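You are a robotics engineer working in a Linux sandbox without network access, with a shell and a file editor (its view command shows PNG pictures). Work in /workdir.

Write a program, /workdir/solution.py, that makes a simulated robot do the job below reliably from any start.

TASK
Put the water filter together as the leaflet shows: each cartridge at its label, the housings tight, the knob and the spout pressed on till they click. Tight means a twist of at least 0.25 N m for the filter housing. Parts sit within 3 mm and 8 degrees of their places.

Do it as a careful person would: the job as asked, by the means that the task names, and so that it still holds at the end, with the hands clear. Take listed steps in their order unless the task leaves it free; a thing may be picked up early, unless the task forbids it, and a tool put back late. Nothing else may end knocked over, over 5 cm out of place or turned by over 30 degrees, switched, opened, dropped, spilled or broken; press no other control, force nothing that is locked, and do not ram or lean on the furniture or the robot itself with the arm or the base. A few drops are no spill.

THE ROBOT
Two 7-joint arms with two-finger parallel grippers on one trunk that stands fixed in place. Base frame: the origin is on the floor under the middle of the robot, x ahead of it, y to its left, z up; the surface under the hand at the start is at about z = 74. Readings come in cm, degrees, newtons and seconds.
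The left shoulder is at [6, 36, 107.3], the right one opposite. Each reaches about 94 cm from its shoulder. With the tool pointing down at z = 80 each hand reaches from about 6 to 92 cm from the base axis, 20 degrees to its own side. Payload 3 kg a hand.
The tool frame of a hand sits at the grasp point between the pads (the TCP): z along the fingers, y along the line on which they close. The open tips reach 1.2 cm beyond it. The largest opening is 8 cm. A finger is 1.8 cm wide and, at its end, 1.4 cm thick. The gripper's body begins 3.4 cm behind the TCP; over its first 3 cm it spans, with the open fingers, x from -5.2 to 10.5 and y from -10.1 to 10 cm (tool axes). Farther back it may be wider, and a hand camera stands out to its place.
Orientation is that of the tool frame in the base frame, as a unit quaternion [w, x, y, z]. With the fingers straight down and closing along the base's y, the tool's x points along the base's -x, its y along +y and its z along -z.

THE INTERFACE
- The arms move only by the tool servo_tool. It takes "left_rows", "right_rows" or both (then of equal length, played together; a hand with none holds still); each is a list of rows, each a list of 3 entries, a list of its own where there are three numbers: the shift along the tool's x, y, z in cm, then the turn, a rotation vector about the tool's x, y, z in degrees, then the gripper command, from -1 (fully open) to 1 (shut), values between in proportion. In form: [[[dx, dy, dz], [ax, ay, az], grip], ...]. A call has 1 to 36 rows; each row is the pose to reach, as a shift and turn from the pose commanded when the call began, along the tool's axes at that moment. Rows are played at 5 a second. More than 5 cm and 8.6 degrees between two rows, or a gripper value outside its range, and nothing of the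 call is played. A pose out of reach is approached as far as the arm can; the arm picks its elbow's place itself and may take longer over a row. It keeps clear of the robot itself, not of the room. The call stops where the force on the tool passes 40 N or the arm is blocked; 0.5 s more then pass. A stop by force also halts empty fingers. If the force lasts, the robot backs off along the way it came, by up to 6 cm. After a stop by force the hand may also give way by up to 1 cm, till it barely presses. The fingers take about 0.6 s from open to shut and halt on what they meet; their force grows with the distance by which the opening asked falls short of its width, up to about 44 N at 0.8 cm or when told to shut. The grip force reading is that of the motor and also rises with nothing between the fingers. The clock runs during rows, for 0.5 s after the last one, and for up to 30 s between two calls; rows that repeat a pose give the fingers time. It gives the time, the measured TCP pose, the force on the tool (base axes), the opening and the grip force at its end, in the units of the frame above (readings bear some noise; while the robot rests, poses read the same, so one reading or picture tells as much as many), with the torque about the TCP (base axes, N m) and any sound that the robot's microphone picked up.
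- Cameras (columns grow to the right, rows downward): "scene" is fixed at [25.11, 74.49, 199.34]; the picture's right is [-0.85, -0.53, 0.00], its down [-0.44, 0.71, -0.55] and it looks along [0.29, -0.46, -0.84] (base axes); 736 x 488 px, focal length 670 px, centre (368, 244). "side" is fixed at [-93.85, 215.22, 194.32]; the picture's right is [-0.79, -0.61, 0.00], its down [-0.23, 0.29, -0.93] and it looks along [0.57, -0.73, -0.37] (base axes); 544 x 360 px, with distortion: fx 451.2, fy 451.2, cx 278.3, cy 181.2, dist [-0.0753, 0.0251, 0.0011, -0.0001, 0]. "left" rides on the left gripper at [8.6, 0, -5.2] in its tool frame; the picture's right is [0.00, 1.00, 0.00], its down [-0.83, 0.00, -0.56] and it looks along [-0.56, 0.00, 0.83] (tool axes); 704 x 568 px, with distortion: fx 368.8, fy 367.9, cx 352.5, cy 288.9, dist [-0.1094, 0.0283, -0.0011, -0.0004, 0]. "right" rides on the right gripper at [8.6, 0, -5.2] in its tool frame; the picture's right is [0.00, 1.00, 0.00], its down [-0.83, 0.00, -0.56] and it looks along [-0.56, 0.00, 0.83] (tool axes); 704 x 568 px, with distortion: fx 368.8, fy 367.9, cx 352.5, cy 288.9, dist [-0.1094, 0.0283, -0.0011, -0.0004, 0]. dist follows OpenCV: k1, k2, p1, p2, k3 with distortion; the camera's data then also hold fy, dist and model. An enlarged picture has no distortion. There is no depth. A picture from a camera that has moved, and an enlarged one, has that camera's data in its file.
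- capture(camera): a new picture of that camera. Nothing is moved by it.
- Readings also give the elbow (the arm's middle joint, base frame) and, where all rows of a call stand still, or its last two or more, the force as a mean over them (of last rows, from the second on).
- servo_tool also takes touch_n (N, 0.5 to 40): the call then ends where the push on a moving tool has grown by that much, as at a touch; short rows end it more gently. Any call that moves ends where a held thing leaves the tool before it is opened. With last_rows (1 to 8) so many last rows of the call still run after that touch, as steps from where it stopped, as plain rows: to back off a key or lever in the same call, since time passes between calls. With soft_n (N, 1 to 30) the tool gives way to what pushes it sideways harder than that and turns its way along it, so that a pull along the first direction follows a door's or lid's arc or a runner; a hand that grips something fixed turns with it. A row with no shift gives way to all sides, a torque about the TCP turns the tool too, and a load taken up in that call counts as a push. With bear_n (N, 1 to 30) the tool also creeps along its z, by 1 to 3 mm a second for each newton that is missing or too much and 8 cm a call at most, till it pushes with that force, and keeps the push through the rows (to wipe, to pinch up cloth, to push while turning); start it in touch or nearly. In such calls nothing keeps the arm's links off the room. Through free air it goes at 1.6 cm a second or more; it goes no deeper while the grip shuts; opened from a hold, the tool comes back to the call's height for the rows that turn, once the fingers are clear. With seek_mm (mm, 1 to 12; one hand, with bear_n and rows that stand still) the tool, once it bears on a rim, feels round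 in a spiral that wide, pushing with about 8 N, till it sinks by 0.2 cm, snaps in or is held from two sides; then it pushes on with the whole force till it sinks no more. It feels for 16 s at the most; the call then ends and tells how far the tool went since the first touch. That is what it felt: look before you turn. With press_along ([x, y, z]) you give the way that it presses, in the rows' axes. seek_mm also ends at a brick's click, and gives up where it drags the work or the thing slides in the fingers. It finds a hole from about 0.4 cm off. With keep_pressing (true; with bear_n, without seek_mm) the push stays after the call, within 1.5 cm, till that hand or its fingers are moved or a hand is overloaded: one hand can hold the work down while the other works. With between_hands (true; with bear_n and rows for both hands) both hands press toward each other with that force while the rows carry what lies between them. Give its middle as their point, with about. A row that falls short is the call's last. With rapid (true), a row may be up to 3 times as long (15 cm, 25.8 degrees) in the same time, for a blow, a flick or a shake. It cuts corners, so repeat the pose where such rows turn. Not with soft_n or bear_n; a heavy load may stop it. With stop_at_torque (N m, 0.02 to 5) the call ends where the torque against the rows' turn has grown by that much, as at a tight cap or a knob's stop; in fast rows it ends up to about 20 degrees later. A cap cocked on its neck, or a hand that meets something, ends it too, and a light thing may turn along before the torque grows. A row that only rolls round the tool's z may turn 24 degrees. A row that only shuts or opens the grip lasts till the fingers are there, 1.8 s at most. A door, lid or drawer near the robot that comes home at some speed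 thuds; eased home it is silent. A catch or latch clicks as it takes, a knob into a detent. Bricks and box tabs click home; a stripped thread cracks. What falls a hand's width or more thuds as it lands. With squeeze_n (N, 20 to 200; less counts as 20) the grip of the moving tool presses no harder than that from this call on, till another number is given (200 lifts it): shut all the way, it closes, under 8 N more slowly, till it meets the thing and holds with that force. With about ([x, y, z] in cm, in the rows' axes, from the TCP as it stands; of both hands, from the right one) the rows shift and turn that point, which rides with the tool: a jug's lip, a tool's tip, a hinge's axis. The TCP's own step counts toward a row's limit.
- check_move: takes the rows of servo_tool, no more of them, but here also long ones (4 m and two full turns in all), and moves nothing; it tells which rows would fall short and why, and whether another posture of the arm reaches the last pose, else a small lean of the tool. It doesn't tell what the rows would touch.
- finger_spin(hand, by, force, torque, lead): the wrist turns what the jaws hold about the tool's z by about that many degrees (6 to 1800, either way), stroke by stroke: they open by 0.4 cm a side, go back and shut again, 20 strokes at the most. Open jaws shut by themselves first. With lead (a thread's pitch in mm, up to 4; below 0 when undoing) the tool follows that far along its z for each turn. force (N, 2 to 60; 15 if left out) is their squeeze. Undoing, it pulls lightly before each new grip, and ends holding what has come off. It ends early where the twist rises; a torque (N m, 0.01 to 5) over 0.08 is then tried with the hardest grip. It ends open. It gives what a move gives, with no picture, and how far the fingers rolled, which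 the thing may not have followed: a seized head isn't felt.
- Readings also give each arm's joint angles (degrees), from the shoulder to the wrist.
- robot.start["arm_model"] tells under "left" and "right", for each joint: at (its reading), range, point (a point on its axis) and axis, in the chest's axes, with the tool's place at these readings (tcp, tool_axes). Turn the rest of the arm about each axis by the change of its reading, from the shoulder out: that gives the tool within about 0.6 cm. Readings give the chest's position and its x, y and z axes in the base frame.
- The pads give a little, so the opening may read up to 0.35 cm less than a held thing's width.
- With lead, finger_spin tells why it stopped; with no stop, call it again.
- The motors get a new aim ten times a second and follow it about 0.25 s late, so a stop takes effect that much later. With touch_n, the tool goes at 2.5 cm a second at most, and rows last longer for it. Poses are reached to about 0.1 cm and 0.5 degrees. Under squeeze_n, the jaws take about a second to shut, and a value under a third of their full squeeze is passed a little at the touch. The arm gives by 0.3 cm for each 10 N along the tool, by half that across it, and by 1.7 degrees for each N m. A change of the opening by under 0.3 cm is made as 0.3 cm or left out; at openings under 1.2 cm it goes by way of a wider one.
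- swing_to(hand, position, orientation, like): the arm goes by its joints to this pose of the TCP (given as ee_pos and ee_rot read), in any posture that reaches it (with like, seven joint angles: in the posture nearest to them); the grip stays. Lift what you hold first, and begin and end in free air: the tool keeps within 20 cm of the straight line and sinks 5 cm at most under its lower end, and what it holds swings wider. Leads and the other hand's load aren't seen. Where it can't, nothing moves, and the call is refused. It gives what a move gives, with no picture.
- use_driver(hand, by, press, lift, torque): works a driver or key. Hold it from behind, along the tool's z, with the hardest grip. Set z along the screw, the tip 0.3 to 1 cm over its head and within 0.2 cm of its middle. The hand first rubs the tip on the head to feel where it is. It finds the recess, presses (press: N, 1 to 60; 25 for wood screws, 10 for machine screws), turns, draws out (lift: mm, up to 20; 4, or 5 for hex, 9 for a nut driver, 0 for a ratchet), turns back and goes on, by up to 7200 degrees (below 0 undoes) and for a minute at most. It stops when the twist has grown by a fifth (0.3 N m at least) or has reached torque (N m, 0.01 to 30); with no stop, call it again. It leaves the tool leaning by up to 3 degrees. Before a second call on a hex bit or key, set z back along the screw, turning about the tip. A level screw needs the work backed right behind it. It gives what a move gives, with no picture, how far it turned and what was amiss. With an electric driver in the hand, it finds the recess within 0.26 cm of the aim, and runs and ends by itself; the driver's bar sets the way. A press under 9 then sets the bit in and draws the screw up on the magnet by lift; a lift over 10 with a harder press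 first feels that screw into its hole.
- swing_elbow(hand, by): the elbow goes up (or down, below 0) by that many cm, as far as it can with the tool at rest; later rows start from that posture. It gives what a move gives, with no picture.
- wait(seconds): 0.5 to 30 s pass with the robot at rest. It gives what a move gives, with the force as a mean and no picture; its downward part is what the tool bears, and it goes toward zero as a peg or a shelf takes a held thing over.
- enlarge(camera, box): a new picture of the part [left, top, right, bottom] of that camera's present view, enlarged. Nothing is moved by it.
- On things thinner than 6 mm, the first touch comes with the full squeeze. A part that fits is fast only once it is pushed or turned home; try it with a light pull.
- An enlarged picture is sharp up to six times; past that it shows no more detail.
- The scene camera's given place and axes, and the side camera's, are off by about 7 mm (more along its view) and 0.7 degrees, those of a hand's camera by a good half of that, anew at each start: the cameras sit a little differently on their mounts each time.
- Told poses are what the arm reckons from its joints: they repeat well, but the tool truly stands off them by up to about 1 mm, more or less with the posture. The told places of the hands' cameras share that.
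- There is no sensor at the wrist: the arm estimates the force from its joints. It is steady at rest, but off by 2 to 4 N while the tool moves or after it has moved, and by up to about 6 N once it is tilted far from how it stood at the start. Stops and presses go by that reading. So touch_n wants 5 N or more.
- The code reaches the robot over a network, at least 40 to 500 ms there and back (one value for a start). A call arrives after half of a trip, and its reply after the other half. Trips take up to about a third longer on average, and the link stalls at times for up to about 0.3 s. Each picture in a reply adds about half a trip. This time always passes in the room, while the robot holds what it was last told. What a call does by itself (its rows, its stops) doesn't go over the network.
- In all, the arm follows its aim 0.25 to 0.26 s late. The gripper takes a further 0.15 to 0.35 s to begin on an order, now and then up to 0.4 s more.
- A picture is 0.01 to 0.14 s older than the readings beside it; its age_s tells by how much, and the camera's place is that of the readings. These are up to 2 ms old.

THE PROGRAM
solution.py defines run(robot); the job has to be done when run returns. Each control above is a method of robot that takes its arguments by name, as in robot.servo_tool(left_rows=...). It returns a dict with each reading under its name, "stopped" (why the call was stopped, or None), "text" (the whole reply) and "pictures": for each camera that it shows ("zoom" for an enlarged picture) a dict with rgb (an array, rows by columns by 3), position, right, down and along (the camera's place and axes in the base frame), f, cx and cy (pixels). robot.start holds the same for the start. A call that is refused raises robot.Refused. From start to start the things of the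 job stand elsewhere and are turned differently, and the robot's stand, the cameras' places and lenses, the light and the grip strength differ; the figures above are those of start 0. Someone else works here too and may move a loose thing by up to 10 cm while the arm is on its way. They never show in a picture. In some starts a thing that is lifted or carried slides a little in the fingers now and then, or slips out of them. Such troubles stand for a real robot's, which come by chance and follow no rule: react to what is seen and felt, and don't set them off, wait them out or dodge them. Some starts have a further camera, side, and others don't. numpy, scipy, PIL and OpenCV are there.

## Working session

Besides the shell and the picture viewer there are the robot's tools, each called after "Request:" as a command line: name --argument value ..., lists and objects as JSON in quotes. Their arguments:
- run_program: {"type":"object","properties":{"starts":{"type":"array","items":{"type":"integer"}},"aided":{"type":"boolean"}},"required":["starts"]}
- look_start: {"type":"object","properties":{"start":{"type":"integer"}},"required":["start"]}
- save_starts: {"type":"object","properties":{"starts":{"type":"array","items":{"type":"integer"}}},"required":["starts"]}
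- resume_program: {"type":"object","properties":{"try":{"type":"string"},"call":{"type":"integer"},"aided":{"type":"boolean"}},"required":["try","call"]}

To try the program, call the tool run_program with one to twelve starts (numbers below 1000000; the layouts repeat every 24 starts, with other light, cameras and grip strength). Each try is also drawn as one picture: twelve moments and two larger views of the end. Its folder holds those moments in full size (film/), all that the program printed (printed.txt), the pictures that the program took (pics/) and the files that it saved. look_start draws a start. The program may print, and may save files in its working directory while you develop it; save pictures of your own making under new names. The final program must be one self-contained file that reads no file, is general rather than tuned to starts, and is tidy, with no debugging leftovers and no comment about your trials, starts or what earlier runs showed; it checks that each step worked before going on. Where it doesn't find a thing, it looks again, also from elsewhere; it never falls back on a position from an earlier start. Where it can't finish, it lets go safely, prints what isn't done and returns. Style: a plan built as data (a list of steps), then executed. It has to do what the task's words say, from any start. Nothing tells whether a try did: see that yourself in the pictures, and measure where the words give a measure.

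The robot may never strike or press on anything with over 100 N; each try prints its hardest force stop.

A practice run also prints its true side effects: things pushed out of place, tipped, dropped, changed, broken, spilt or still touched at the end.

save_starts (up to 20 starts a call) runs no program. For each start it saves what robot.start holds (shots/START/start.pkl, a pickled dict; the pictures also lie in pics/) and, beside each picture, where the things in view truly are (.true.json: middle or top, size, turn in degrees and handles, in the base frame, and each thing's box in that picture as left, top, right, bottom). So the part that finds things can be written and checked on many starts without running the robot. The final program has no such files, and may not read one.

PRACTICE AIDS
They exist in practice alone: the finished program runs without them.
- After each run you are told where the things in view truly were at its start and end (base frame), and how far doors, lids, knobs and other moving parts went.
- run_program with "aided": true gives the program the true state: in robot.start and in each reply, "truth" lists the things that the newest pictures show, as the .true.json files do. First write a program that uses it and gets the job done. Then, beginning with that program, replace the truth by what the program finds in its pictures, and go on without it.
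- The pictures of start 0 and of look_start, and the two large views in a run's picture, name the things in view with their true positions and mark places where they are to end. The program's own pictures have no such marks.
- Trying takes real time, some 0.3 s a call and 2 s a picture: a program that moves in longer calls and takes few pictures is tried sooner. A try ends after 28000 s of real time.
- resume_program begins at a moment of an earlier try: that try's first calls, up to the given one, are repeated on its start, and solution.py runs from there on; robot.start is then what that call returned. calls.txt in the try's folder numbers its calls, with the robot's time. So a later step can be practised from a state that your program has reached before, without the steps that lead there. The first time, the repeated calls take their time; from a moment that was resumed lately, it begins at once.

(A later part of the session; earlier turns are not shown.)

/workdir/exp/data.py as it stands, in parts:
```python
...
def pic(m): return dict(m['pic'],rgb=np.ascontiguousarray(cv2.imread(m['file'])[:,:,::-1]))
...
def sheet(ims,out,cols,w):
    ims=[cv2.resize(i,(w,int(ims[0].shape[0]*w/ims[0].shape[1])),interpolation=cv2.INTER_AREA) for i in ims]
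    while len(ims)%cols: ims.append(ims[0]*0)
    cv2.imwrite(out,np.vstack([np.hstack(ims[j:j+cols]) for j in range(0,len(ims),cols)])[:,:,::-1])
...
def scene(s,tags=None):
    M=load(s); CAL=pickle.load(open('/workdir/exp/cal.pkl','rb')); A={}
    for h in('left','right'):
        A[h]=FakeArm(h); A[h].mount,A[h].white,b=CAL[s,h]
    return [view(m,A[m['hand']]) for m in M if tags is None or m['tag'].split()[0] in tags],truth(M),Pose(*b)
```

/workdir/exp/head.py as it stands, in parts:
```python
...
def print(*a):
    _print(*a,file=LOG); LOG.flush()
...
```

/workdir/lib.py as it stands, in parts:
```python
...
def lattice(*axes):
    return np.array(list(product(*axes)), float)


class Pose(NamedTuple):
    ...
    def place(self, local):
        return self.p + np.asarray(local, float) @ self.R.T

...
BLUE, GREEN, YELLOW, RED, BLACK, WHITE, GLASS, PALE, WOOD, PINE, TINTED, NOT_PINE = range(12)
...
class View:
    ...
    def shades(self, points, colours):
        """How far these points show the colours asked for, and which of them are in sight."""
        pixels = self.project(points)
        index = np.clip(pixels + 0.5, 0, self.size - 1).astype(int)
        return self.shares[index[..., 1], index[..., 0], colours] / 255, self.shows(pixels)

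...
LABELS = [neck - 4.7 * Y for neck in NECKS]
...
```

```bash
cd /workdir; cat src/60_scene.py src/70_planning.py
```

```text
# ----------------------------------------------------------------------------------- the scene

ON_LEVEL = (0.6, 0.6, FIXED, FIXED, FIXED, 3)
PLAIN = 1.15
STOCK = [HOUSING] * 3 + CARTRIDGES + [KNOB, SPOUT, COLLAR] + [SEAL] * 3


class Scene:
    """Where things are. The poses of fitted parts are in the base's axes."""

    def __init__(self):
        self.fixtures = {}
        self.loose = []
        self.fitted = []

    @property
    def base(self):
        return self.fixtures[BASE]

    def parts(self, without=None):
        fitted = [Thing(part.shape, self.base.times(part.pose)) for part in self.fitted if part is not without]
        return fitted + [part for part in self.loose if part is not without]

    def solids(self, without=None):
        things = [Thing(shape, pose) for shape, pose in self.fixtures.items()] + self.parts(without)
        return [solid for thing in things for solid in thing.solids()]

    def masked(self, views, without=None):
        """The views with all other parts set aside."""
        bodies = [surface(part.solids()[-1]) for part in self.parts(without)]
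        return [view.without(bodies) for view in views]

    def spot_base(self, views):
        pose, score = spot(BASE.skin, views, lattice(np.arange(48, 92, 1), np.arange(-28, 24, 1.5), (BASE_TOP,)), np.arange(-135, -44, 6))
        if score < 0.6:
            raise Setback("the base is not in sight")
        self.fixtures[BASE] = pose

    def track_base(self, views, solids):
        pose, share = fit_outline(self.base, BASE.outline, views, ON_LEVEL, (0.7, 0.5, 0.3, 0.2, 0.12, 0.1), solids)
        if share < 0.55:
            raise Setback("the base is not where it was")
        self.fixtures[BASE] = pose

    def find_fixtures(self, views):
        x, y, _ = self.base.p
        for shape, xs, ys, z, yaws in (
                (ROOM, np.arange(90, 130, 1), np.arange(-90, -40, 1), TABLE, [0]),
                (LEAFLET, np.arange(x + 5, x + 35, 1.5), np.arange(y - 20, y + 20, 2), TABLE, np.arange(-110, -69, 5)),
                (SEAL_BOARD, np.arange(48, 92, 2), np.arange(y + 15, y + 55, 2), BOARD_TOP, np.arange(-130, -49, 10)),
                (SPOUT_BOARD, np.arange(48, 92, 2), np.arange(y - 55, y - 15, 2), BOARD_TOP, np.arange(-130, -49, 10))):
            pose, score = spot(shape.skin, views, lattice(xs, ys, (z,)), yaws)
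            if score < 0.6:
                raise Setback(f"the {shape.name} is not in sight")
            self.fixtures[shape] = pose

    def refit_fixtures(self, views):
        for shape in (LEAFLET, SEAL_BOARD, SPOUT_BOARD):
            self.fixtures[shape] = fit_outline(self.fixtures[shape], shape.outline, views, ON_LEVEL, (1, 0.7, 0.5, 0.3))[0]

    def find_parts(self, views):
        """Finds all parts that are not fitted."""
        self.loose, wanted = [], list(STOCK)
        for part in self.fitted:
            wanted.remove(part.shape)
        for kind in wanted:
            pose, quality = self.find(kind, self.masked(views), self.solids(), (30, self.fixtures[ROOM].p[1]), (self.fixtures[ROOM].p[0], 66))
            if quality > PLAIN - 0.15:
                self.loose.append(Thing(kind, pose))

    def find(self, kind, views, solids, low, high):
        if kind is not SPOUT:
            return search(kind, views, solids, low, high)
        board = self.fixtures[SPOUT_BOARD]
        return judged_spout(Pose(board.place(HOLDER + SPOUT.half * Z), board.R), views, solids)

    def track(self, part, views):
        """Finds a part again at or near its place."""
        views, solids = self.masked(views, part), self.solids(part)
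        if part.shape is SPOUT:
            pose, quality = judged_spout(part.pose, views, solids)
        else:
            pose, quality = max(judged(part.shape, part.pose, views, solids),
                                search(part.shape, views, solids, part.pose.p - 6, part.pose.p + 6), key=lambda found: found[1])
        if quality < PLAIN:
            raise Setback(f"the {part.shape.name} is not where it was")
        part.pose = pose


def judged_spout(pose, views, solids):
    pose, share = fit_outline(pose, SPOUT.outline, views, (0.4, 0.4, 0.2, 2, 2, 10), (0.6, 0.5, 0.4, 0.3, 0.2, 0.15), solids)
    return pose, 0.85 + share


# ------------------------------------------------------------------------------------ planning

RISES = (0, 2.5, 6)
TWISTS = np.arange(0, 360, 7.5)


class Move(NamedTuple):
    """One arm takes a part at one pose of its tool and lets go of it at another."""
    cost: float
    arm: Arm
    part: Thing
    pick: Pose
    put: Pose
    final: bool


def opening_for(kind):
    return min(FULL_OPENING, 2 * kind.radius + (0.9 if kind is SEAL else 1.4))


def about_z(pose, twists):
    """The stack of this pose turned about z by each angle."""
    turns = turn(np.outer(twists, Z))
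    return Pose(turns @ pose.p, turns @ pose.R)


def grips(kind, final):
    """Poses of the tool in the part's axes that keep the hand's body off the part."""
    pitches = np.arange(-180, 180, 10)
    options = product(pitches[abs(pitches) <= kind.slant], kind.holds[:1], (0,)) if final or kind is SEAL else product(
        pitches, kind.holds, (0, 0.5, 0.9) if kind.half < 2 else (0,))
    poses = [Pose(hold * Z, tool_axes(0, pitch)).nudged(np.array([0, 0, -back, 0, 0, 0])) for pitch, hold, back in options
             if hold * np.cos(np.radians(pitch)) + back < max(1.0, 2 * kind.half)]
    if 1 < kind.half < 2 and not final:
        poses += [Pose(-0.3 * X, np.stack([Y, Z, X], 1))]
    return [pose for pose in poses if kind is SPOUT or clearances(*carried(stack([pose]), BODY_BALLS), kind.solids).min() > -0.1]


def best_picks(arm, part, options, solids):
    """For each grip that the arm can take: its cost, the grip and the tool's pose; the cheapest first."""
    kind = part.shape
    ends = [part.pose, Pose(part.pose.p, part.pose.R @ DOWN)][:1 + kind.reversible]
    twists = np.array([0.0, 180]) if kind is SPOUT else TWISTS
    found = []
    for end, (number, grip) in product(ends, enumerate(options)):
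        local = about_z(grip, twists)
        places, turns = end.place(local.p), end.R @ local.R
        for k in np.flatnonzero((turns[:, 2, 2] < -0.45) & (abs(turns[:, 2, 1]) < 0.52)):
            found.append((number, k, Pose(places[k], turns[k])))
    if not found:
        return []
    poses = stack([pose for _, _, pose in found])
    costs = arm.strain(poses, solids, opening_for(kind), RISES) + 6 * abs(poses.R[:, 2, 1])
    costs += (arm.chain.twist(poses) / 120) ** 2
    best = {}
    for k in np.argsort(costs):
        number, twist, pose = found[k]
        if costs[k] < np.inf:
            grip = Pose(*(each[twist] for each in about_z(options[number], twists))) if kind is SPOUT else options[number]
            best.setdefault((number, twist if kind is SPOUT else 0), (costs[k], grip, pose))
    return list(best.values())


def fittings(arm, kind, grip, seat, solids):
    """The tool's poses that put a part so gripped at its seat, and their costs; the camera should face the labels."""
    local = about_z(grip, [0] if kind is SPOUT else TWISTS)
    poses = Pose(seat.place(local.p), seat.R @ local.R)
    return poses, arm.strain(poses, solids, opening_for(kind) - 0.5, RISES) + 1.5 * (1 + poses.R[:, :, 0] @ seat.R[:, 1])


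def stagings(arm, kind, grip, places, solids):
    """The tool's poses that set a part so gripped on the table, standing if that can be, and their costs."""
    slack = 26 if kind.half < 2 else 2
    poses, costs = [], []
    for lean in range(-70, 71, 10):
        part = Pose(0 * Z, tool_axes(0, lean)).times(grip.inverse())
        tilt = angle_between(part.R[:, 2], Z)
        tilt = min(tilt, 180 - tilt) if kind.reversible else tilt
        if min(tilt, abs(tilt - 90)) <= slack and (tilt < 45 or not kind.hole):
            height = TABLE - part.place(kind.balls[:, :3])[:, 2].min()
            for place, twist in product(places, TWISTS[::2]):
                poses.append(Pose(np.append(place[:2], height) - turn(twist * Z) @ (part.p * (1, 1, 0)), tool_axes(twist, lean)))
                crosswise = abs((turn(twist * Z) @ part.R[:, 2])[0])
                costs.append(place[2] + (tilt / 10 if tilt < 45 else 12 + abs(tilt - 90) / 10 + 3 * crosswise))
    if not poses:
        return None, np.array([np.inf])
    poses = stack(poses)
    return poses, arm.strain(poses, solids, opening_for(kind), RISES[::2]) + costs + (arm.chain.twist(poses) / 150) ** 2


def free_places(scene, part):
    """A few roomy places on the table for both arms to reach: x, y and a cost."""
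    places = lattice(np.arange(42, 56, 3), np.arange(-16, 17, 4), (TABLE + 1.5,))
    room = np.min([solid.distance(places) for solid in scene.solids(part)[1:]], 0)
    places[:, 2] = 6 * ramp(room, 12, 5) + length(places[:, :2] - (48, 0)) / 12
    return places[np.argsort(places[:, 2] + 99 * (room < 4.5))[:2]]


def moves(scene, arms, parts, seat, final):
    """The best moves of these parts to the seat, or else to a better place on the table; the cheapest first."""
    found = []
    for arm, part in product(arms, parts):
        kind, solids = part.shape, scene.solids(part)
        places, cheapest = free_places(scene, part), np.inf
        for cost, grip, pick in best_picks(arm, part, grips(kind, final), solids):
            if cost < cheapest - 1:
                puts, costs = fittings(arm, kind, grip, seat, solids) if final else stagings(arm, kind, grip, places, solids)
                k = costs.argmin()
                if costs[k] < np.inf:
                    found.append(Move(cost + costs[k], arm, part, pick, Pose(puts.p[k], puts.R[k]), final))
                    cheapest = min(cheapest, found[-1].cost)
    return sorted(found, key=lambda move: move.cost)


def viewpoints(arm, points, solids, hiding, count):
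    """Poses from which the arm's camera sees these points well, from different sides."""
    target = points.mean(0)
    options = lattice((21, 27, 35, 45), np.arange(-90, 136, 22.5), (15, 30, 45))
    poses = stack([viewpoint(target, *option) for option in options])
    eyes = poses.p + poses.R @ CAMERA_PLACE
    costs = arm.strain(poses, solids, FULL_OPENING) + options[:, 0] / 6 + abs(options[:, 2] - 32) / 20 + (options[:, 1] / 90) ** 2
    costs[clearances(*carried(poses, finger_balls(FULL_OPENING)), solids).min(1) < 2.5] = np.inf
    for k in np.flatnonzero(costs < np.inf):
        costs[k] += 10 * (1 - unhidden(points, eyes[k], hiding).mean())
    chosen = []
    while len(chosen) < count and costs.min() < np.inf:
        k = costs.argmin()
        chosen.append(Pose(poses.p[k], poses.R[k]))
        costs = costs + 8 * ramp(angle_between(eyes - target, eyes[k] - target), 42, 10)
    return chosen
```

```bash
cd /workdir; cat exp/e13.py; cat exp/data.py; cat exp/t7.py | head -40; cat exp/t10.py; cat exp/t6.py
```

```text
import pickle, time, os
LOG=open('log.txt','w')
def log(*a): print(*a,file=LOG); LOG.flush()
def run(robot):
    S=robot.start; T={}
    arms=[Arm(robot,'left'),Arm(robot,'right')]; META=[]
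    log('pid',os.getpid(),os.cpu_count(),os.getcwd()); t=time.time(); a=np.random.rand(400,400); [np.sin(a) for _ in range(200)]; log('cpu',time.time()-t)
    base=np.array([t for t in S['truth'] if t['name']=='filter base'][0]['centre']); base[2]=77.5
    O=level(0,0,0)
    solids=[block(O,(0,-200,0),(200,200,74)),block(O,(base[0]+35,-200,0),(300,200,300)),block(O,(-100,-200,0),(300,base[1]-58,300)),
            block(O,(base[0]+13,base[1]-26,0),(300,base[1]+26,90)),block(O,(base[0]+19,base[1]-26,0),(300,base[1]+26,101)),block(O,(50,-200,0),(200,200,86))]
    for t in S['truth']:
        if t['name']=='swivel spout': solids.append(block(Pose(np.array(t['centre']),np.eye(3)),(-5,-2,-9),(5,2,8.5)))
    def park(a):
        a.travel(Pose(np.array([36,a.side*38,108.]),tool_axes(0)),solids)
    def view(a,tag,target,dist,twist,slant):
        g=viewpoint(np.array(target,float),dist,twist,slant); t=time.time()
        try: a.travel(g,solids)
        except Setback as e: log('skip',tag,dist,twist,slant,e); return False
        t1=time.time()-t
        pts,ax,room=a.chain.solve(stack([a.pose]))
        r=robot.enlarge(camera=a.name,box=[0,0,704,568]); pic={k:v for k,v in r['pictures']['zoom'].items() if k!='rgb'}
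        META.append(dict(tag=tag,hand=a.name,pic=pic,pose=tuple(a.pose),width=a.width,truth=r.get('truth'),q=a.read('joint angles'),target=target))
        log(tag,a.name,dist,twist,slant,'t %.1f %.1f'%(t1,time.time()-t),'err',(a.pose.p-g.p).round(2),'elbow',(pts[0,3]-a.read('elbow')).round(0),'q',a.read('joint angles'),room.round())
        for t in r['truth']: T[t['name'],round(t['centre'][0]/3),round(t['centre'][1]/3)]=t
        return True
    log(robot.check_move(left_rows=[[[0,0,-1],[0,0,0],-1]]))
    for a in arms: park(a)
    for a in arms:
        s=a.side
        view(a,'first',(68,s*4,77),46,0,25)
        for d,tw,sl in ((36,0,20),(27,-s*50,35),(28,s*35,35),(20,0,30),(22,-s*20,12),(30,-s*85,28)):
            view(a,'base',base+(-2.5,s*2+2,0),d,tw,sl)
        for tg,d,tw,sl in (((68,30),48,0,20),((70,36),45,45,32),((70,20),45,-35,30),((79,30),40,0,18),((50,20),45,0,8)):
            view(a,'survey',(tg[0]+base[0]-68,base[1]+s*tg[1],75),d,s*tw,sl)
        done=[]
        for t in list(T.values()):
            c=np.array(t['centre'])
            if 'board' in t['name'] or 'base' in t['name'] or 'leaflet' in t['name'] or (c[1]-base[1])*s<-3 or any(length(c-d)<2.5 for d in done): continue
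            if t['name']=='housing seal' and any(n=='housing seal' for n in T if isinstance(n,str)): pass
            done.append(c); n=0
            for tw in (-45,45,0,-80,80):
                if n<2: n+=view(a,'close '+t['name'],c,25,tw,32) or view(a,'close '+t['name'],c,33,tw,38)
        if s<0 and abs(base[1]-4.6)<.05:
            a.travel(Pose(np.array([48,-40,100.]),tool_axes(0)),solids); a.line(Pose(np.array([48,-62,100.]),tool_axes(0)),step=.7,touch_n=8); log('wall',a.pose.p,a.reply['stopped'],a.read('elbow')); a.line(a.pose.shifted(8*Y))
        park(a)
    pickle.dump(META,open('meta.pkl','wb'))
import pickle,glob,cv2,numpy as np
def load(s,run='013'):
    d=f'/workdir/runs/{run}_start{s}'; M=pickle.load(open(d+'/meta.pkl','rb')); F=sorted(glob.glob(d+'/pics/*_zoom.png'),key=lambda f:int(f.split('/')[-1].split('_')[0]))
    assert len(M)==len(F),(len(M),len(F))
    for m,f in zip(M,F): m['file']=f
    return M
def pic(m): return dict(m['pic'],rgb=np.ascontiguousarray(cv2.imread(m['file'])[:,:,::-1]))
def truth(M):
    T={}
    for m in M:
        for t in m['truth']:
            k=[k for k in T if k[0]==t['name'] and np.linalg.norm(np.array(T[k]['centre'])-t['centre'])<2.5]
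            T[k[0] if k else (t['name'],len(T))]=t
    return list(T.values())
def sheet(ims,out,cols,w):
    ims=[cv2.resize(i,(w,int(ims[0].shape[0]*w/ims[0].shape[1])),interpolation=cv2.INTER_AREA) for i in ims]
    while len(ims)%cols: ims.append(ims[0]*0)
    cv2.imwrite(out,np.vstack([np.hstack(ims[j:j+cols]) for j in range(0,len(ims),cols)])[:,:,::-1])
import sys; sys.path.insert(0,'/workdir')
from lib import *
np.set_printoptions(precision=2,suppress=True,linewidth=170)
class FakeArm:
    def __init__(s,name): s.name=name; s.mount=np.zeros(6); s.white=np.zeros(3,'f4')
def view(m,arm):
    arm.pose=Pose(*m['pose']); arm.width=m['width']; v=View(pic(m),arm); v.meta=m; return v
def draw(v,items,mask=True):
    im=pic(v.meta)['rgb'].copy()
    if mask: im[v.open==0]//=2
    for pose,outline in items:
        for q in v.project(pose.place(outline(pose.local(v.pose.p))[0])):
            if abs(q).max()<3000: cv2.circle(im,(int(q[0]*16),int(q[1]*16)),14,(255,0,255),-1,cv2.LINE_AA,4)
    return im
def scene(s,tags=None):
    M=load(s); CAL=pickle.load(open('/workdir/exp/cal.pkl','rb')); A={}
    for h in('left','right'):
        A[h]=FakeArm(h); A[h].mount,A[h].white,b=CAL[s,h]
    return [view(m,A[m['hand']]) for m in M if tags is None or m['tag'].split()[0] in tags],truth(M),Pose(*b)
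from data import *
K={k.name:k for k in [HOUSING,KNOB,COLLAR,SEAL,BASE,ROOM,LEAFLET,SEAL_BOARD,SPOUT_BOARD,SPOUT]+CARTRIDGES}
NAMES={'housing':'filter housing','knob':'flow knob','collar':'spout collar','seal':'housing seal'}
def world(s): return [Thing(K[n],Pose(*p)) for n,p in pickle.load(open(f'/workdir/exp/world{s}.pkl','rb'))]
def crop(v,th,R,n=400):
    c=th.pose.p; q=v.project(c); r=R*v.focal/length(c-v.pose.p); k=r/(n/2); A=np.array([[k,0,q[0]-r],[0,k,q[1]-r]])
    im=cv2.warpAffine(pic(v.meta)['rgb'],A,(n,n),flags=cv2.WARP_INVERSE_MAP|cv2.INTER_CUBIC); im=np.clip(im*(170/np.percentile(im,98)),0,255).astype('u1')
    for p in (v.project(th.pose.place(th.shape.outline(th.pose.local(v.pose.p))[0]))-q+r)/k: cv2.circle(im,(int(p[0]*16),int(p[1]*16)),18,(255,0,255),-1,cv2.LINE_AA,4)
    return im
if __name__=='__main__':
  ims=[]
  for s,names in ((25,('housing','knob','collar')),(32,('housing','sediment cartridge','seal')),(26,('carbon cartridge',))):
    V,T,b=scene(s,('close',)); W=world(s); done=set()
    for th in W[5:]:
        if th.shape.name not in names or (th.shape is SEAL and 1 in done): continue
        if th.shape is SEAL: done.add(1)
        vs=[v for v in V if length(np.array(v.meta['target'])-th.pose.p)<2]
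        if not vs: continue
        th.pose,q=refit(th.shape,th.pose,vs,[x for o in W if o is not th for x in o.solids()])
        t=min(T,key=lambda t:length(th.pose.p-t['centre'])); print(s,th.shape.name,th.pose.p-t['centre'],th.tilt.round(1),t['tilt'],q)
        ims+=[crop(v,th,1.35*np.hypot(th.shape.radius,th.shape.half)) for v in vs]
  sheet(ims[:20],'../v/a.png',5,400)
from t7 import *
import time
class FR: pass
SEATS={'seal':(NECKS[1]+.2*Z),'housing':NECKS[0]+6.8*Z,'knob':STEM+1.1*Z,'collar':SOCKET+.7*Z,'spout':SOCKET+8.1*Z}
def show(m):
    f=lambda p:'tw %4d lean %2d'%(m.arm.chain.twist(p),angle_between(p.R[:,2],-Z))
    part=m.put.times(m.pick.inverse()).times(m.part.pose)
    return '%s %s cost %.1f pick[%s] put[%s] at %s tilt %d'%('FINAL' if m.final else 'stage',m.arm.name,m.cost,f(m.pick),f(m.put),part.p.round(),angle_between(part.R[:,2],Z))
for s in map(int,sys.argv[1:]):
    r=FR(); r.start=pickle.load(open(f'/workdir/shots/{s-24}/start.pkl','rb')); arms=[Arm(r,'left'),Arm(r,'right')]
    W=world(s); sc=Scene(); sc.fixtures={w.shape:w.pose for w in sorted(W[:5],key=lambda w:w.shape is not ROOM)}; sc.loose=W[5:]; print(s,sc.base.p)
    for kind,seats in ((SEAL,[n+.75*Z for n in NECKS[::-1]]),*[(c,[n+4.75*Z]) for c,n in zip(CARTRIDGES,NECKS)],(HOUSING,[n+6.8*Z for n in NECKS]),(KNOB,[STEM+1.1*Z]),(COLLAR,[SOCKET+.7*Z]),(SPOUT,[SOCKET+8.1*Z])):
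        for st in seats:
            seat=Pose(sc.base.place(st),sc.base.R); t=time.time(); out=[]
            for k in range(4):
                parts=[p for p in sc.loose if p.shape is kind]
                M=moves(sc,arms,parts,seat,True) or moves(sc,arms,parts,seat,False)
                if not M: out.append('NONE '+str([p.pose.p.round() for p in parts])); part=parts[0]; break
                m=M[0]; part=m.part; out.append(show(m))
                if m.final: break
                p=m.put.times(m.pick.inverse()).times(part.pose); a=p.R[:,2]
                part.pose=level(*p.p[:2],74+kind.half) if abs(a[2])>.7 else Pose(np.append(p.p[:2],74+kind.radius),swing(Z,unit(a*(1,1,0))))
            sc.loose.remove(part); sc.fitted.append(Thing(kind,level(*st)))
            print('  %-8s %.1fs'%(kind.name[:8],time.time()-t),'\n                 '.join(out))
from data import *
import time
ims=[]; OUT={}
NAMES={'housing':'filter housing','knob':'flow knob','collar':'spout collar','seal':'housing seal'}
for s in map(int,sys.argv[1:]):
    V,T,b=scene(s,('first','survey',)); N={t['name']:t for t in T}; t0=time.time()
    t=N['water filter leaflet']; F=[Thing(BASE,b),Thing(ROOM,level(b.p[0]+36,b.p[1]-60.5,74)),Thing(LEAFLET,level(*level(*t['centre'][:2],74,t['yaw']).place(-9.65*Y),t['yaw']))]
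    F+=[Thing(sh,level(*N[n]['centre'][:2],75.2,N[n]['yaw'])) for sh,n in((SEAL_BOARD,'cartridge board'),(SPOUT_BOARD,'housing board'))]
    P=[]; print(s)
    for kind in [HOUSING]*3+CARTRIDGES+[KNOB,COLLAR]+[SEAL]*3:
        t1=time.time(); S=[x for f in F+P for x in f.solids()]
        r=search(kind,[v.without([surface(p.solids()[-1]) for p in P]) for v in V],S,(35,-75),(105,65))
        if r[0] is None: print('   ',kind.name,'NONE'); continue
        th=Thing(kind,r[0]); P.append(th); n=NAMES.get(kind.name,kind.name)
        t=min([t for t in T if t['name']==n],key=lambda t:length(th.pose.p-t['centre'])); e=th.pose.p-t['centre']; et=(th.tilt-t['tilt'])
        if kind.reversible: et=min(th.tilt,180-th.tilt)-min(t['tilt'],180-t['tilt'])
        print('   %-9s'%kind.name[:8],e,'tilt %d %+.1f q %.2f  %.1fs'%(t['tilt'],et,r[1],time.time()-t1),'<<<<<' if length(e)>.45 or abs(et)>5 or r[1]<1.25 else '')
    t=N['swivel spout']; sp=F[-1].pose.shifted(F[-1].pose.R@HOLDER+8*Z); t1=time.time()
    sp2,q=fit_outline(sp,SPOUT.outline,V,(.4,.4,.2,2,2,10),(.6,.5,.4,.3,.2,.15),[x for f in F+P for x in f.solids()])
    print('   spout',sp2.p-sp.p,turn_vector(sp.R.T@sp2.R),'q %.2f'%q,'err',sp2.place((0,-3.6,0))-t['centre'],t['yaw']-N['housing board']['yaw'],t['tilt'],'<<<'); P.append(Thing(SPOUT,sp2))
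    OUT[s]=[(p.shape.name,tuple(p.pose)) for p in F+P]
    ims+=[draw(v,[(p.pose,p.shape.outline) for p in P]) for v in (V[1],V[7])]
    pickle.dump(OUT[s],open(f'world{s}.pkl','wb'))
sheet(ims,'../v/a%s.png'%sys.argv[1],4,480)
```

View /workdir/start0/pics/000_scene.png

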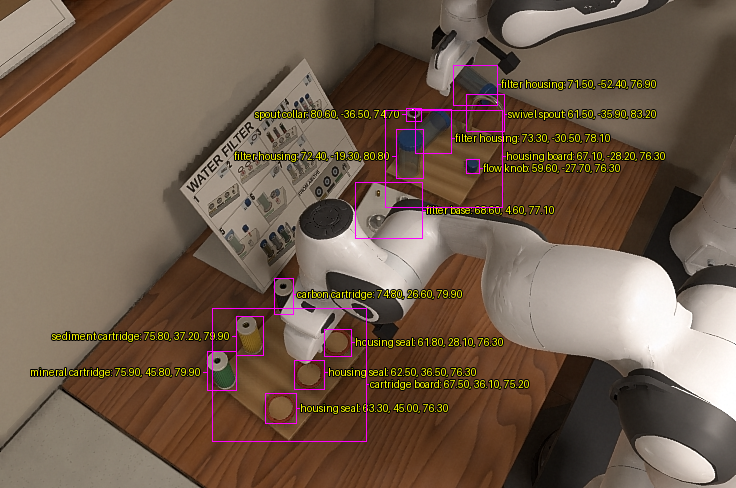

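```bash
cd /workdir; ls runs/ | head -50; cat runs/012_start6/log.txt | head -70; ls exp
```

```text
002_start0
003_start3
004_start3
005_start3
006_start3
006_start6
006_start8
007_start6
008_start10
008_start7
009_start7
009_start8
010_start7
010_start8
011_start7
011_start8
012_start6
012_start7
012_start8
013_start24
013_start25
013_start26
013_start27
013_start28
013_start29
013_start30
013_start31
013_start32
013_start33
013_start34
013_start35
 real 2.1 t=2.3 [ 44.9   45.02 104.98] F [0.5, -0.7, 0.8] M [0.18, -0.13, 0.03] w 8.0 gf 0.1 stop None []
 real 1.3 t=3.8 [ 73.38 -24.95 103.09] F [-1.1, 2.0, 0.7] M [-0.25, 0.01, -0.03] w 8.0 gf 0.0 stop None []
 real 2.6 t=6.6 [ 73.45 -24.94  85.49] F [0.0, 1.4, 0.3] M [-0.29, 0.21, 0.04] w 8.0 gf 0.0 stop None []
 real 2.6 t=8.4 [ 73.45 -24.96  85.48] F [-0.4, 1.6, 0.2] M [-0.29, 0.13, 0.06] w 5.77 gf 30.2 stop None []
 real 3.4 t=10.8 [ 73.35 -25.02 100.  ] F [-0.1, 0.6, -1.7] M [-0.02, 0.15, -0.05] w 5.77 gf 30.4 stop None []
 real 3.3 t=13.2 [ 68.25   3.41 101.04] F [-0.8, 0.3, -2.0] M [-0.08, 0.08, 0.0] w 5.77 gf 29.7 stop None []
# filter housing [68.2, 3.4, 96.4] -88.0 0 [90.8, 102.1] base [([68.0, 0.0, 77.1], -94.0)]
 real 3.1 t=15.8 [68.27  3.49 90.51] F [-0.1, 1.5, -1.2] M [-0.19, 0.24, 0.06] w 5.77 gf 30.6 stop None []
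touch real 4.7 t=19.7 [68.29  3.52 88.9 ] F [0.1, 1.1, 0.4] M [-0.11, 0.14, 0.11] w 5.77 gf 29.8 stop stopped in row 15 (right hand): the force on the tool changed by as much as was asked; the commanded pose now lies on the row's line, as far along as the tool got []
# filter housing [68.2, 3.5, 84.3] -88.0 0 [78.6, 89.9] base [([68.0, 0.0, 77.1], -94.0)]
seek real 8.2 t=24.7 [68.29  3.52 88.91] F [1.8, 3.8, -0.8] M [-0.33, 0.18, 0.08] w 5.77 gf 30.0 stop stopped in row 4 (right hand): it sank and bears again, or is held from two sides; the commanded pose is now the measured one ['the right tool went since the first touch: [-0.01, 0.0, 0.0]']
# filter housing [68.2, 3.5, 84.3] -88.0 0 [78.6, 90.0] base [([68.0, 0.0, 77.1], -94.0)]
spin real 55.8 t=78.9 [68.19  3.48 88.36] F [0.6, 0.7, 0.0] M [-0.13, 0.11, 0.01] w 7.28 gf 0.1 stop None ['fingers rolled: 720.0', 'strokes: 5']
# filter housing [68.2, 3.5, 83.7] -90.0 0 [78.0, 89.3] base [([68.0, 0.0, 77.1], -94.0)]
spin real 29.1 t=104.7 [68.27  3.46 88.18] F [-0.2, 1.1, -0.1] M [-0.22, 0.07, 0.0] w 7.25 gf 0.2 stop the twist at the wrist rose to the torque asked for ['fingers rolled: 163.0', 'strokes: 3', 'stopped: the twist at the wrist rose to the torque asked for']
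# filter housing [68.3, 3.5, 83.5] 92.0 0 [77.9, 89.2] base [([68.1, 0.0, 77.1], -94.0)]
spin real 12.4 t=117.8 [68.28  3.46 88.17] F [0.7, 0.6, 0.0] M [-0.06, 0.18, -0.04] w 7.28 gf 0.0 stop the twist at the wrist rose to the torque asked for ['fingers rolled: 1.0', 'strokes: 2', 'stopped: the twist at the wrist rose to the torque asked for']
# filter housing [68.4, 3.5, 83.5] 92.0 0 [77.9, 89.2] base [([68.1, 0.0, 77.1], -94.0)]
spin real 10.5 t=130.4 [68.25  3.43 88.15] F [1.2, 0.9, -0.2] M [-0.19, 0.29, -0.05] w 7.32 gf 0.0 stop the twist at the wrist rose to the torque asked for ['fingers rolled: 1.0', 'strokes: 2', 'stopped: the twist at the wrist rose to the torque asked for']
# filter housing [68.4, 3.5, 83.6] 93.0 0 [77.9, 89.2] base [([68.1, 0.0, 77.1], -95.0)]
 real 1.1 t=132.1 [68.25  3.43 88.15] F [1.2, 0.9, -0.3] M [-0.18, 0.3, -0.06] w 8.0 gf 0.1 stop None []
 real 1.2 t=133.5 [ 68.17   3.43 100.18] F [-0.2, 1.4, -1.2] M [-0.14, 0.19, 0.02] w 8.0 gf 0.1 stop None []
 real 1.5 t=135.3 [ 68.23   3.48 100.21] F [-1.7, -0.1, -1.2] M [-0.06, 0.0, -0.07] w 8.0 gf 0.0 stop None []
# filter housing [68.4, 3.5, 83.6] 93.0 0 [77.9, 89.2] base [([68.1, 0.0, 77.1], -95.0)]
 real 2.1 t=138.6 [ 73.58 -33.61 103.13] F [-0.1, 1.1, -1.0] M [-0.22, 0.09, 0.0] w 8.0 gf 0.1 stop None []
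 real 2.7 t=141.4 [ 73.72 -33.69  85.45] F [-0.5, 2.2, 0.3] M [-0.31, 0.06, 0.0] w 8.0 gf 0.2 stop None []
 real 1.8 t=143.2 [ 73.71 -33.72  85.46] F [-0.8, 1.7, -0.6] M [-0.25, 0.0, 0.02] w 5.77 gf 29.9 stop None []
 real 3.4 t=145.7 [ 73.58 -33.66 100.07] F [-0.6, 0.7, -1.3] M [-0.2, -0.06, -0.06] w 5.77 gf 30.2 stop None []
 real 3.2 t=148.2 [ 67.63  -4.98 101.06] F [-1.0, 0.0, -0.4] M [-0.02, 0.1, 0.01] w 5.77 gf 30.4 stop None []
# filter housing [67.6, -5.0, 96.4] -88.0 0 [90.8, 102.1] base [([68.1, 0.0, 77.1], -95.0)]
 real 2.8 t=150.9 [67.67 -4.98 90.5 ] F [0.5, 1.4, -0.8] M [-0.26, 0.18, 0.02] w 5.77 gf 30.2 stop None []
touch real 5.2 t=154.7 [67.69 -5.02 88.9 ] F [1.0, 1.2, 0.3] M [-0.25, 0.19, 0.01] w 5.77 gf 30.6 stop stopped in row 15 (right hand): the force on the tool changed by as much as was asked; the commanded pose now lies on the row's line, as far along as the tool got []
# filter housing [67.6, -5.0, 84.3] -88.0 0 [78.6, 89.9] base [([68.1, 0.0, 77.1], -95.0)]
seek real 9.2 t=160.3 [67.69 -5.02 88.9 ] F [1.2, 2.3, 0.3] M [-0.17, 0.26, -0.02] w 5.77 gf 30.1 stop stopped in row 4 (right hand): it sank and bears again, or is held from two sides; the commanded pose is now the measured one ['the right tool went since the first touch: [0.0, 0.0, 0.0]']
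# filter housing [67.6, -5.0, 84.3] -89.0 0 [78.6, 89.9] base [([68.1, 0.0, 77.1], -95.0)]
spin real 19.2 t=179.2 [67.64 -4.97 88.82] F [-0.8, 3.1, 0.0] M [-0.25, 0.11, 0.0] w 7.28 gf 0.0 stop None ['fingers rolled: 240.0', 'strokes: 3']
# filter housing [67.6, -5.0, 84.1] 31.0 0 [78.4, 89.7] base [([68.1, 0.0, 77.1], -95.0)]
spin real 32.2 t=206.3 [67.6  -5.01 88.68] F [0.5, 1.1, 0.3] M [-0.11, 0.15, -0.17] w 7.28 gf 0.0 stop None ['fingers rolled: 240.0', 'strokes: 3']
# filter housing [67.6, -5.0, 83.9] 151.0 0 [78.2, 89.5] base [([68.1, 0.0, 77.1], -95.0)]
spin real 24.5 t=226.4 [67.59 -5.02 88.61] F [-0.4, 1.6, 0.7] M [-0.19, 0.14, -0.03] w 7.25 gf 0.1 stop None ['fingers rolled: 240.0', 'strokes: 3']
# filter housing [67.6, -5.0, 83.7] -89.0 0 [78.0, 89.3] base [([68.1, 0.0, 77.1], -95.0)]
spin real 34.9 t=254.2 [67.54 -5.02 88.54] F [-0.4, 2.1, 0.4] M [-0.27, 0.18, -0.12] w 7.25 gf 0.0 stop the twist at the wrist rose to the torque asked for ['fingers rolled: 173.0', 'strokes: 4', 'stopped: the twist at the wrist rose to the torque asked for']
# filter housing [67.6, -5.0, 83.5] 91.0 0 [77.9, 89.2] base [([68.0, 0.0, 77.1], -96.0)]
 real 1.2 t=255.9 [67.54 -5.02 88.54] F [-0.4, 2.0, 0.5] M [-0.27, 0.18, -0.13] w 7.97 gf 0.0 stop None []
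 real 1.4 t=257.3 [ 67.53  -5.02 100.51] F [0.1, 2.5, -1.5] M [-0.26, 0.23, -0.01] w 7.97 gf 0.2 stop None []
 real 1.9 t=259.3 [ 67.53  -4.97 100.56] F [-1.1, 1.6, 0.3] M [-0.23, -0.12, -0.08] w 7.97 gf 0.0 stop None []
# filter housing [67.6, -5.0, 83.5] 91.0 0 [77.9, 89.2] base [([68.0, 0.0, 77.1], -96.0)]
z axis [ 0.02087983  0.34138221 -0.93969262]
 real 1.9 t=261.8 [ 54.47 -24.31  99.94] F [0.0, 0.9, -0.3] M [-0.2, 0.25, -0.08] w 7.97 gf 0.1 stop None []
 real 1.4 t=263.2 [ 54.49 -24.27 100.01] F [-0.5, 1.4, -1.3] M [-0.1, 0.12, -0.03] w 7.97 gf 0.0 stop None []
 real 1.5 t=264.9 [ 54.56 -24.27  85.97] F [-0.6, 0.5, -0.2] M [-0.21, 0.16, 0.03] w 5.24 gf 0.0 stop None []
# flow knob [54.5, -24.3, 75.1] -83.0 0 [74.0, 76.2] base [([68.0, 0.0, 77.1], -96.0)]
 real 2.7 t=268.4 [ 54.52 -24.26  76.1 ] F [-0.2, 1.5, 0.7] M [-0.22, 0.25, -0.07] w 4.96 gf 0.1 stop None []
 real 2.6 t=270.3 [ 54.51 -24.26  76.09] F [-0.2, 1.4, 0.6] M [-0.2, 0.23, -0.05] w 2.73 gf 34.2 stop None []
 real 2.8 t=272.3 [ 54.41 -24.35  97.97] F [1.0, 1.7, -0.9] M [-0.26, 0.32, -0.1] w 2.73 gf 33.9 stop None []
 real 3.0 t=275.1 [ 70.8  -12.74  99.53] F [-0.9, 0.7, -0.6] M [-0.19, 0.05, -0.12] w 2.73 gf 33.6 stop None []
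 real 2.5 t=277.9 [ 70.85 -12.68  82.56] F [-1.4, 0.5, -0.3] M [-0.23, 0.1, -0.19] w 2.73 gf 34.1 stop None []
# flow knob [70.9, -12.7, 81.6] -7.0 0 [80.5, 82.7] base [([68.0, 0.0, 77.1], -96.0)]
touch real 3.5 t=281.6 [ 70.88 -12.7   81.15] F [-0.1, 0.4, 2.2] M [-0.29, 0.14, -0.08] w 2.73 gf 33.6 stop stopped in row 12 (right hand): the force on the tool changed by as much as was asked; the commanded pose now lies on the row's line, as far along as the tool got []
# flow knob [70.9, -12.7, 80.2] -7.0 0 [79.1, 81.3] base [([68.0, 0.0, 77.1], -96.0)]
seek real 12.6 t=289.6 [ 70.4  -12.73  79.42] F [-0.5, 0.3, 2.1] M [-0.15, 0.08, -0.01] w 2.7 gf 33.5 stop stopped in row 4 (right hand): it sank and bears again, or is held from two sides; the commanded pose is now the measured one ['the right tool went since the first touch: [-0.51, -0.05, -1.72]', 'heard: snap']
# flow knob [70.4, -12.8, 78.6] -8.0 0 [77.5, 79.7] base [([68.1, 0.0, 77.1], -95.0)]
 real 1.5 t=291.4 [ 70.4  -12.73  79.42] F [-0.6, 0.3, 1.1] M [-0.16, 0.06, -0.01] w 4.0 gf 0.0 stop None []
 real 1.4 t=293.4 [ 70.85 -12.78  99.44] F [-0.2, 1.2, -0.3] M [-0.22, 0.12, -0.19] w 4.0 gf 0.1 stop None []
# flow knob [70.4, -12.8, 78.6] -8.0 0 [77.5, 79.7] base [([68.1, 0.0, 77.1], -95.0)]
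 real 1.9 t=296.6 [ 56.31 -17.79  97.95] F [0.4, 2.0, 1.7] M [-0.26, 0.4, 0.01] w 4.0 gf 0.0 stop None []
 real 1.1 t=298.2 [ 56.36 -17.86  83.94] F [-2.0, 2.1, -0.7] M [-0.34, 0.0, 0.0] w 6.01 gf 0.0 stop None []
# spout collar [56.3, -17.8, 74.7] -22.0 0 [74.0, 75.4] base [([68.1, 0.0, 77.1], -95.0)]
 real 1.8 t=301.6 [ 56.34 -17.79  75.53] F [-0.1, 1.8, -1.1] M [-0.25, 0.21, 0.02] w 6.01 gf 0.0 stop None []
 real 2.1 t=304.2 [ 56.32 -17.8   75.51] F [-0.2, 1.9, -1.1] M [-0.28, 0.19, 0.03] w 3.5 gf 20.4 stop None []
cal.pkl
corners.py
data.py
e12.py
e13.py
fitbase.py
fitbase2.py
geo.py
hand.py
head.py
o1.txt
o2.txt
pick.py
t10.py
t2.py
t3.py
t4.py
t5.py
t6.py
t7.py
t8.py
t9.py
t_base.py
t_col.py
t_crop.py
t_crop2.py
world24.pkl
world25.pkl
world26.pkl
world27.pkl
world28.pkl
world29.pkl
world30.pkl
world31.pkl
world32.pkl
world33.pkl
world34.pkl
world35.pkl
```

```bash
cd /workdir/exp; export OMP_NUM_THREADS=1 OPENBLAS_NUM_THREADS=1; cat > t11.py <<'E'
from data import *
ims=[]
for s in range(24,36):
    V,T,b=scene(s,('base',)); v=V[3]; ims.append(pic(v.meta)['rgb'])
    out=[]
    for label in LABELS:
        pts=b.place(label+lattice(np.linspace(-3.3,3.3,23),(-.75,0,.75),(0,)))
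        r=[]
        for c in (YELLOW,BLACK,GREEN):
            sh=[v.shades(pts,c) for v in V]; r.append(sum((a*k).sum() for a,k in sh)/sum(k.sum() for a,k in sh))
        out.append(np.array(r))
    print(s,*out)
sheet(ims,'../v/a.png',4,440)
E
python3 t11.py
```

```text
24 [0.69 0.   0.  ] [0.   0.33 0.  ] [0.  0.  0.6]
25 [0.81 0.   0.  ] [0.   0.43 0.  ] [0.   0.   0.76]
26 [0.89 0.   0.  ] [0.   0.49 0.  ] [0.   0.   0.77]
27 [0.78 0.   0.  ] [0.   0.67 0.  ] [0.   0.   0.79]
28 [0.9 0.  0. ] [0.  0.6 0. ] [0.   0.   0.78]
29 [0.91 0.   0.  ] [0.   0.49 0.  ] [0.   0.   0.76]
30 [0.85 0.   0.  ] [0.   0.36 0.  ] [0.  0.  0.7]
31 [0.74 0.   0.  ] [0.   0.47 0.  ] [0.   0.   0.74]
32 [0.88 0.   0.  ] [0.  0.5 0. ] [0.   0.   0.74]
33 [0.79 0.   0.  ] [0.   0.48 0.  ] [0.   0.   0.64]
34 [0.73 0.   0.  ] [0.   0.23 0.  ] [0.  0.  0.6]
35 [0.78 0.   0.  ] [0.   0.42 0.  ] [0.   0.   0.61]
```

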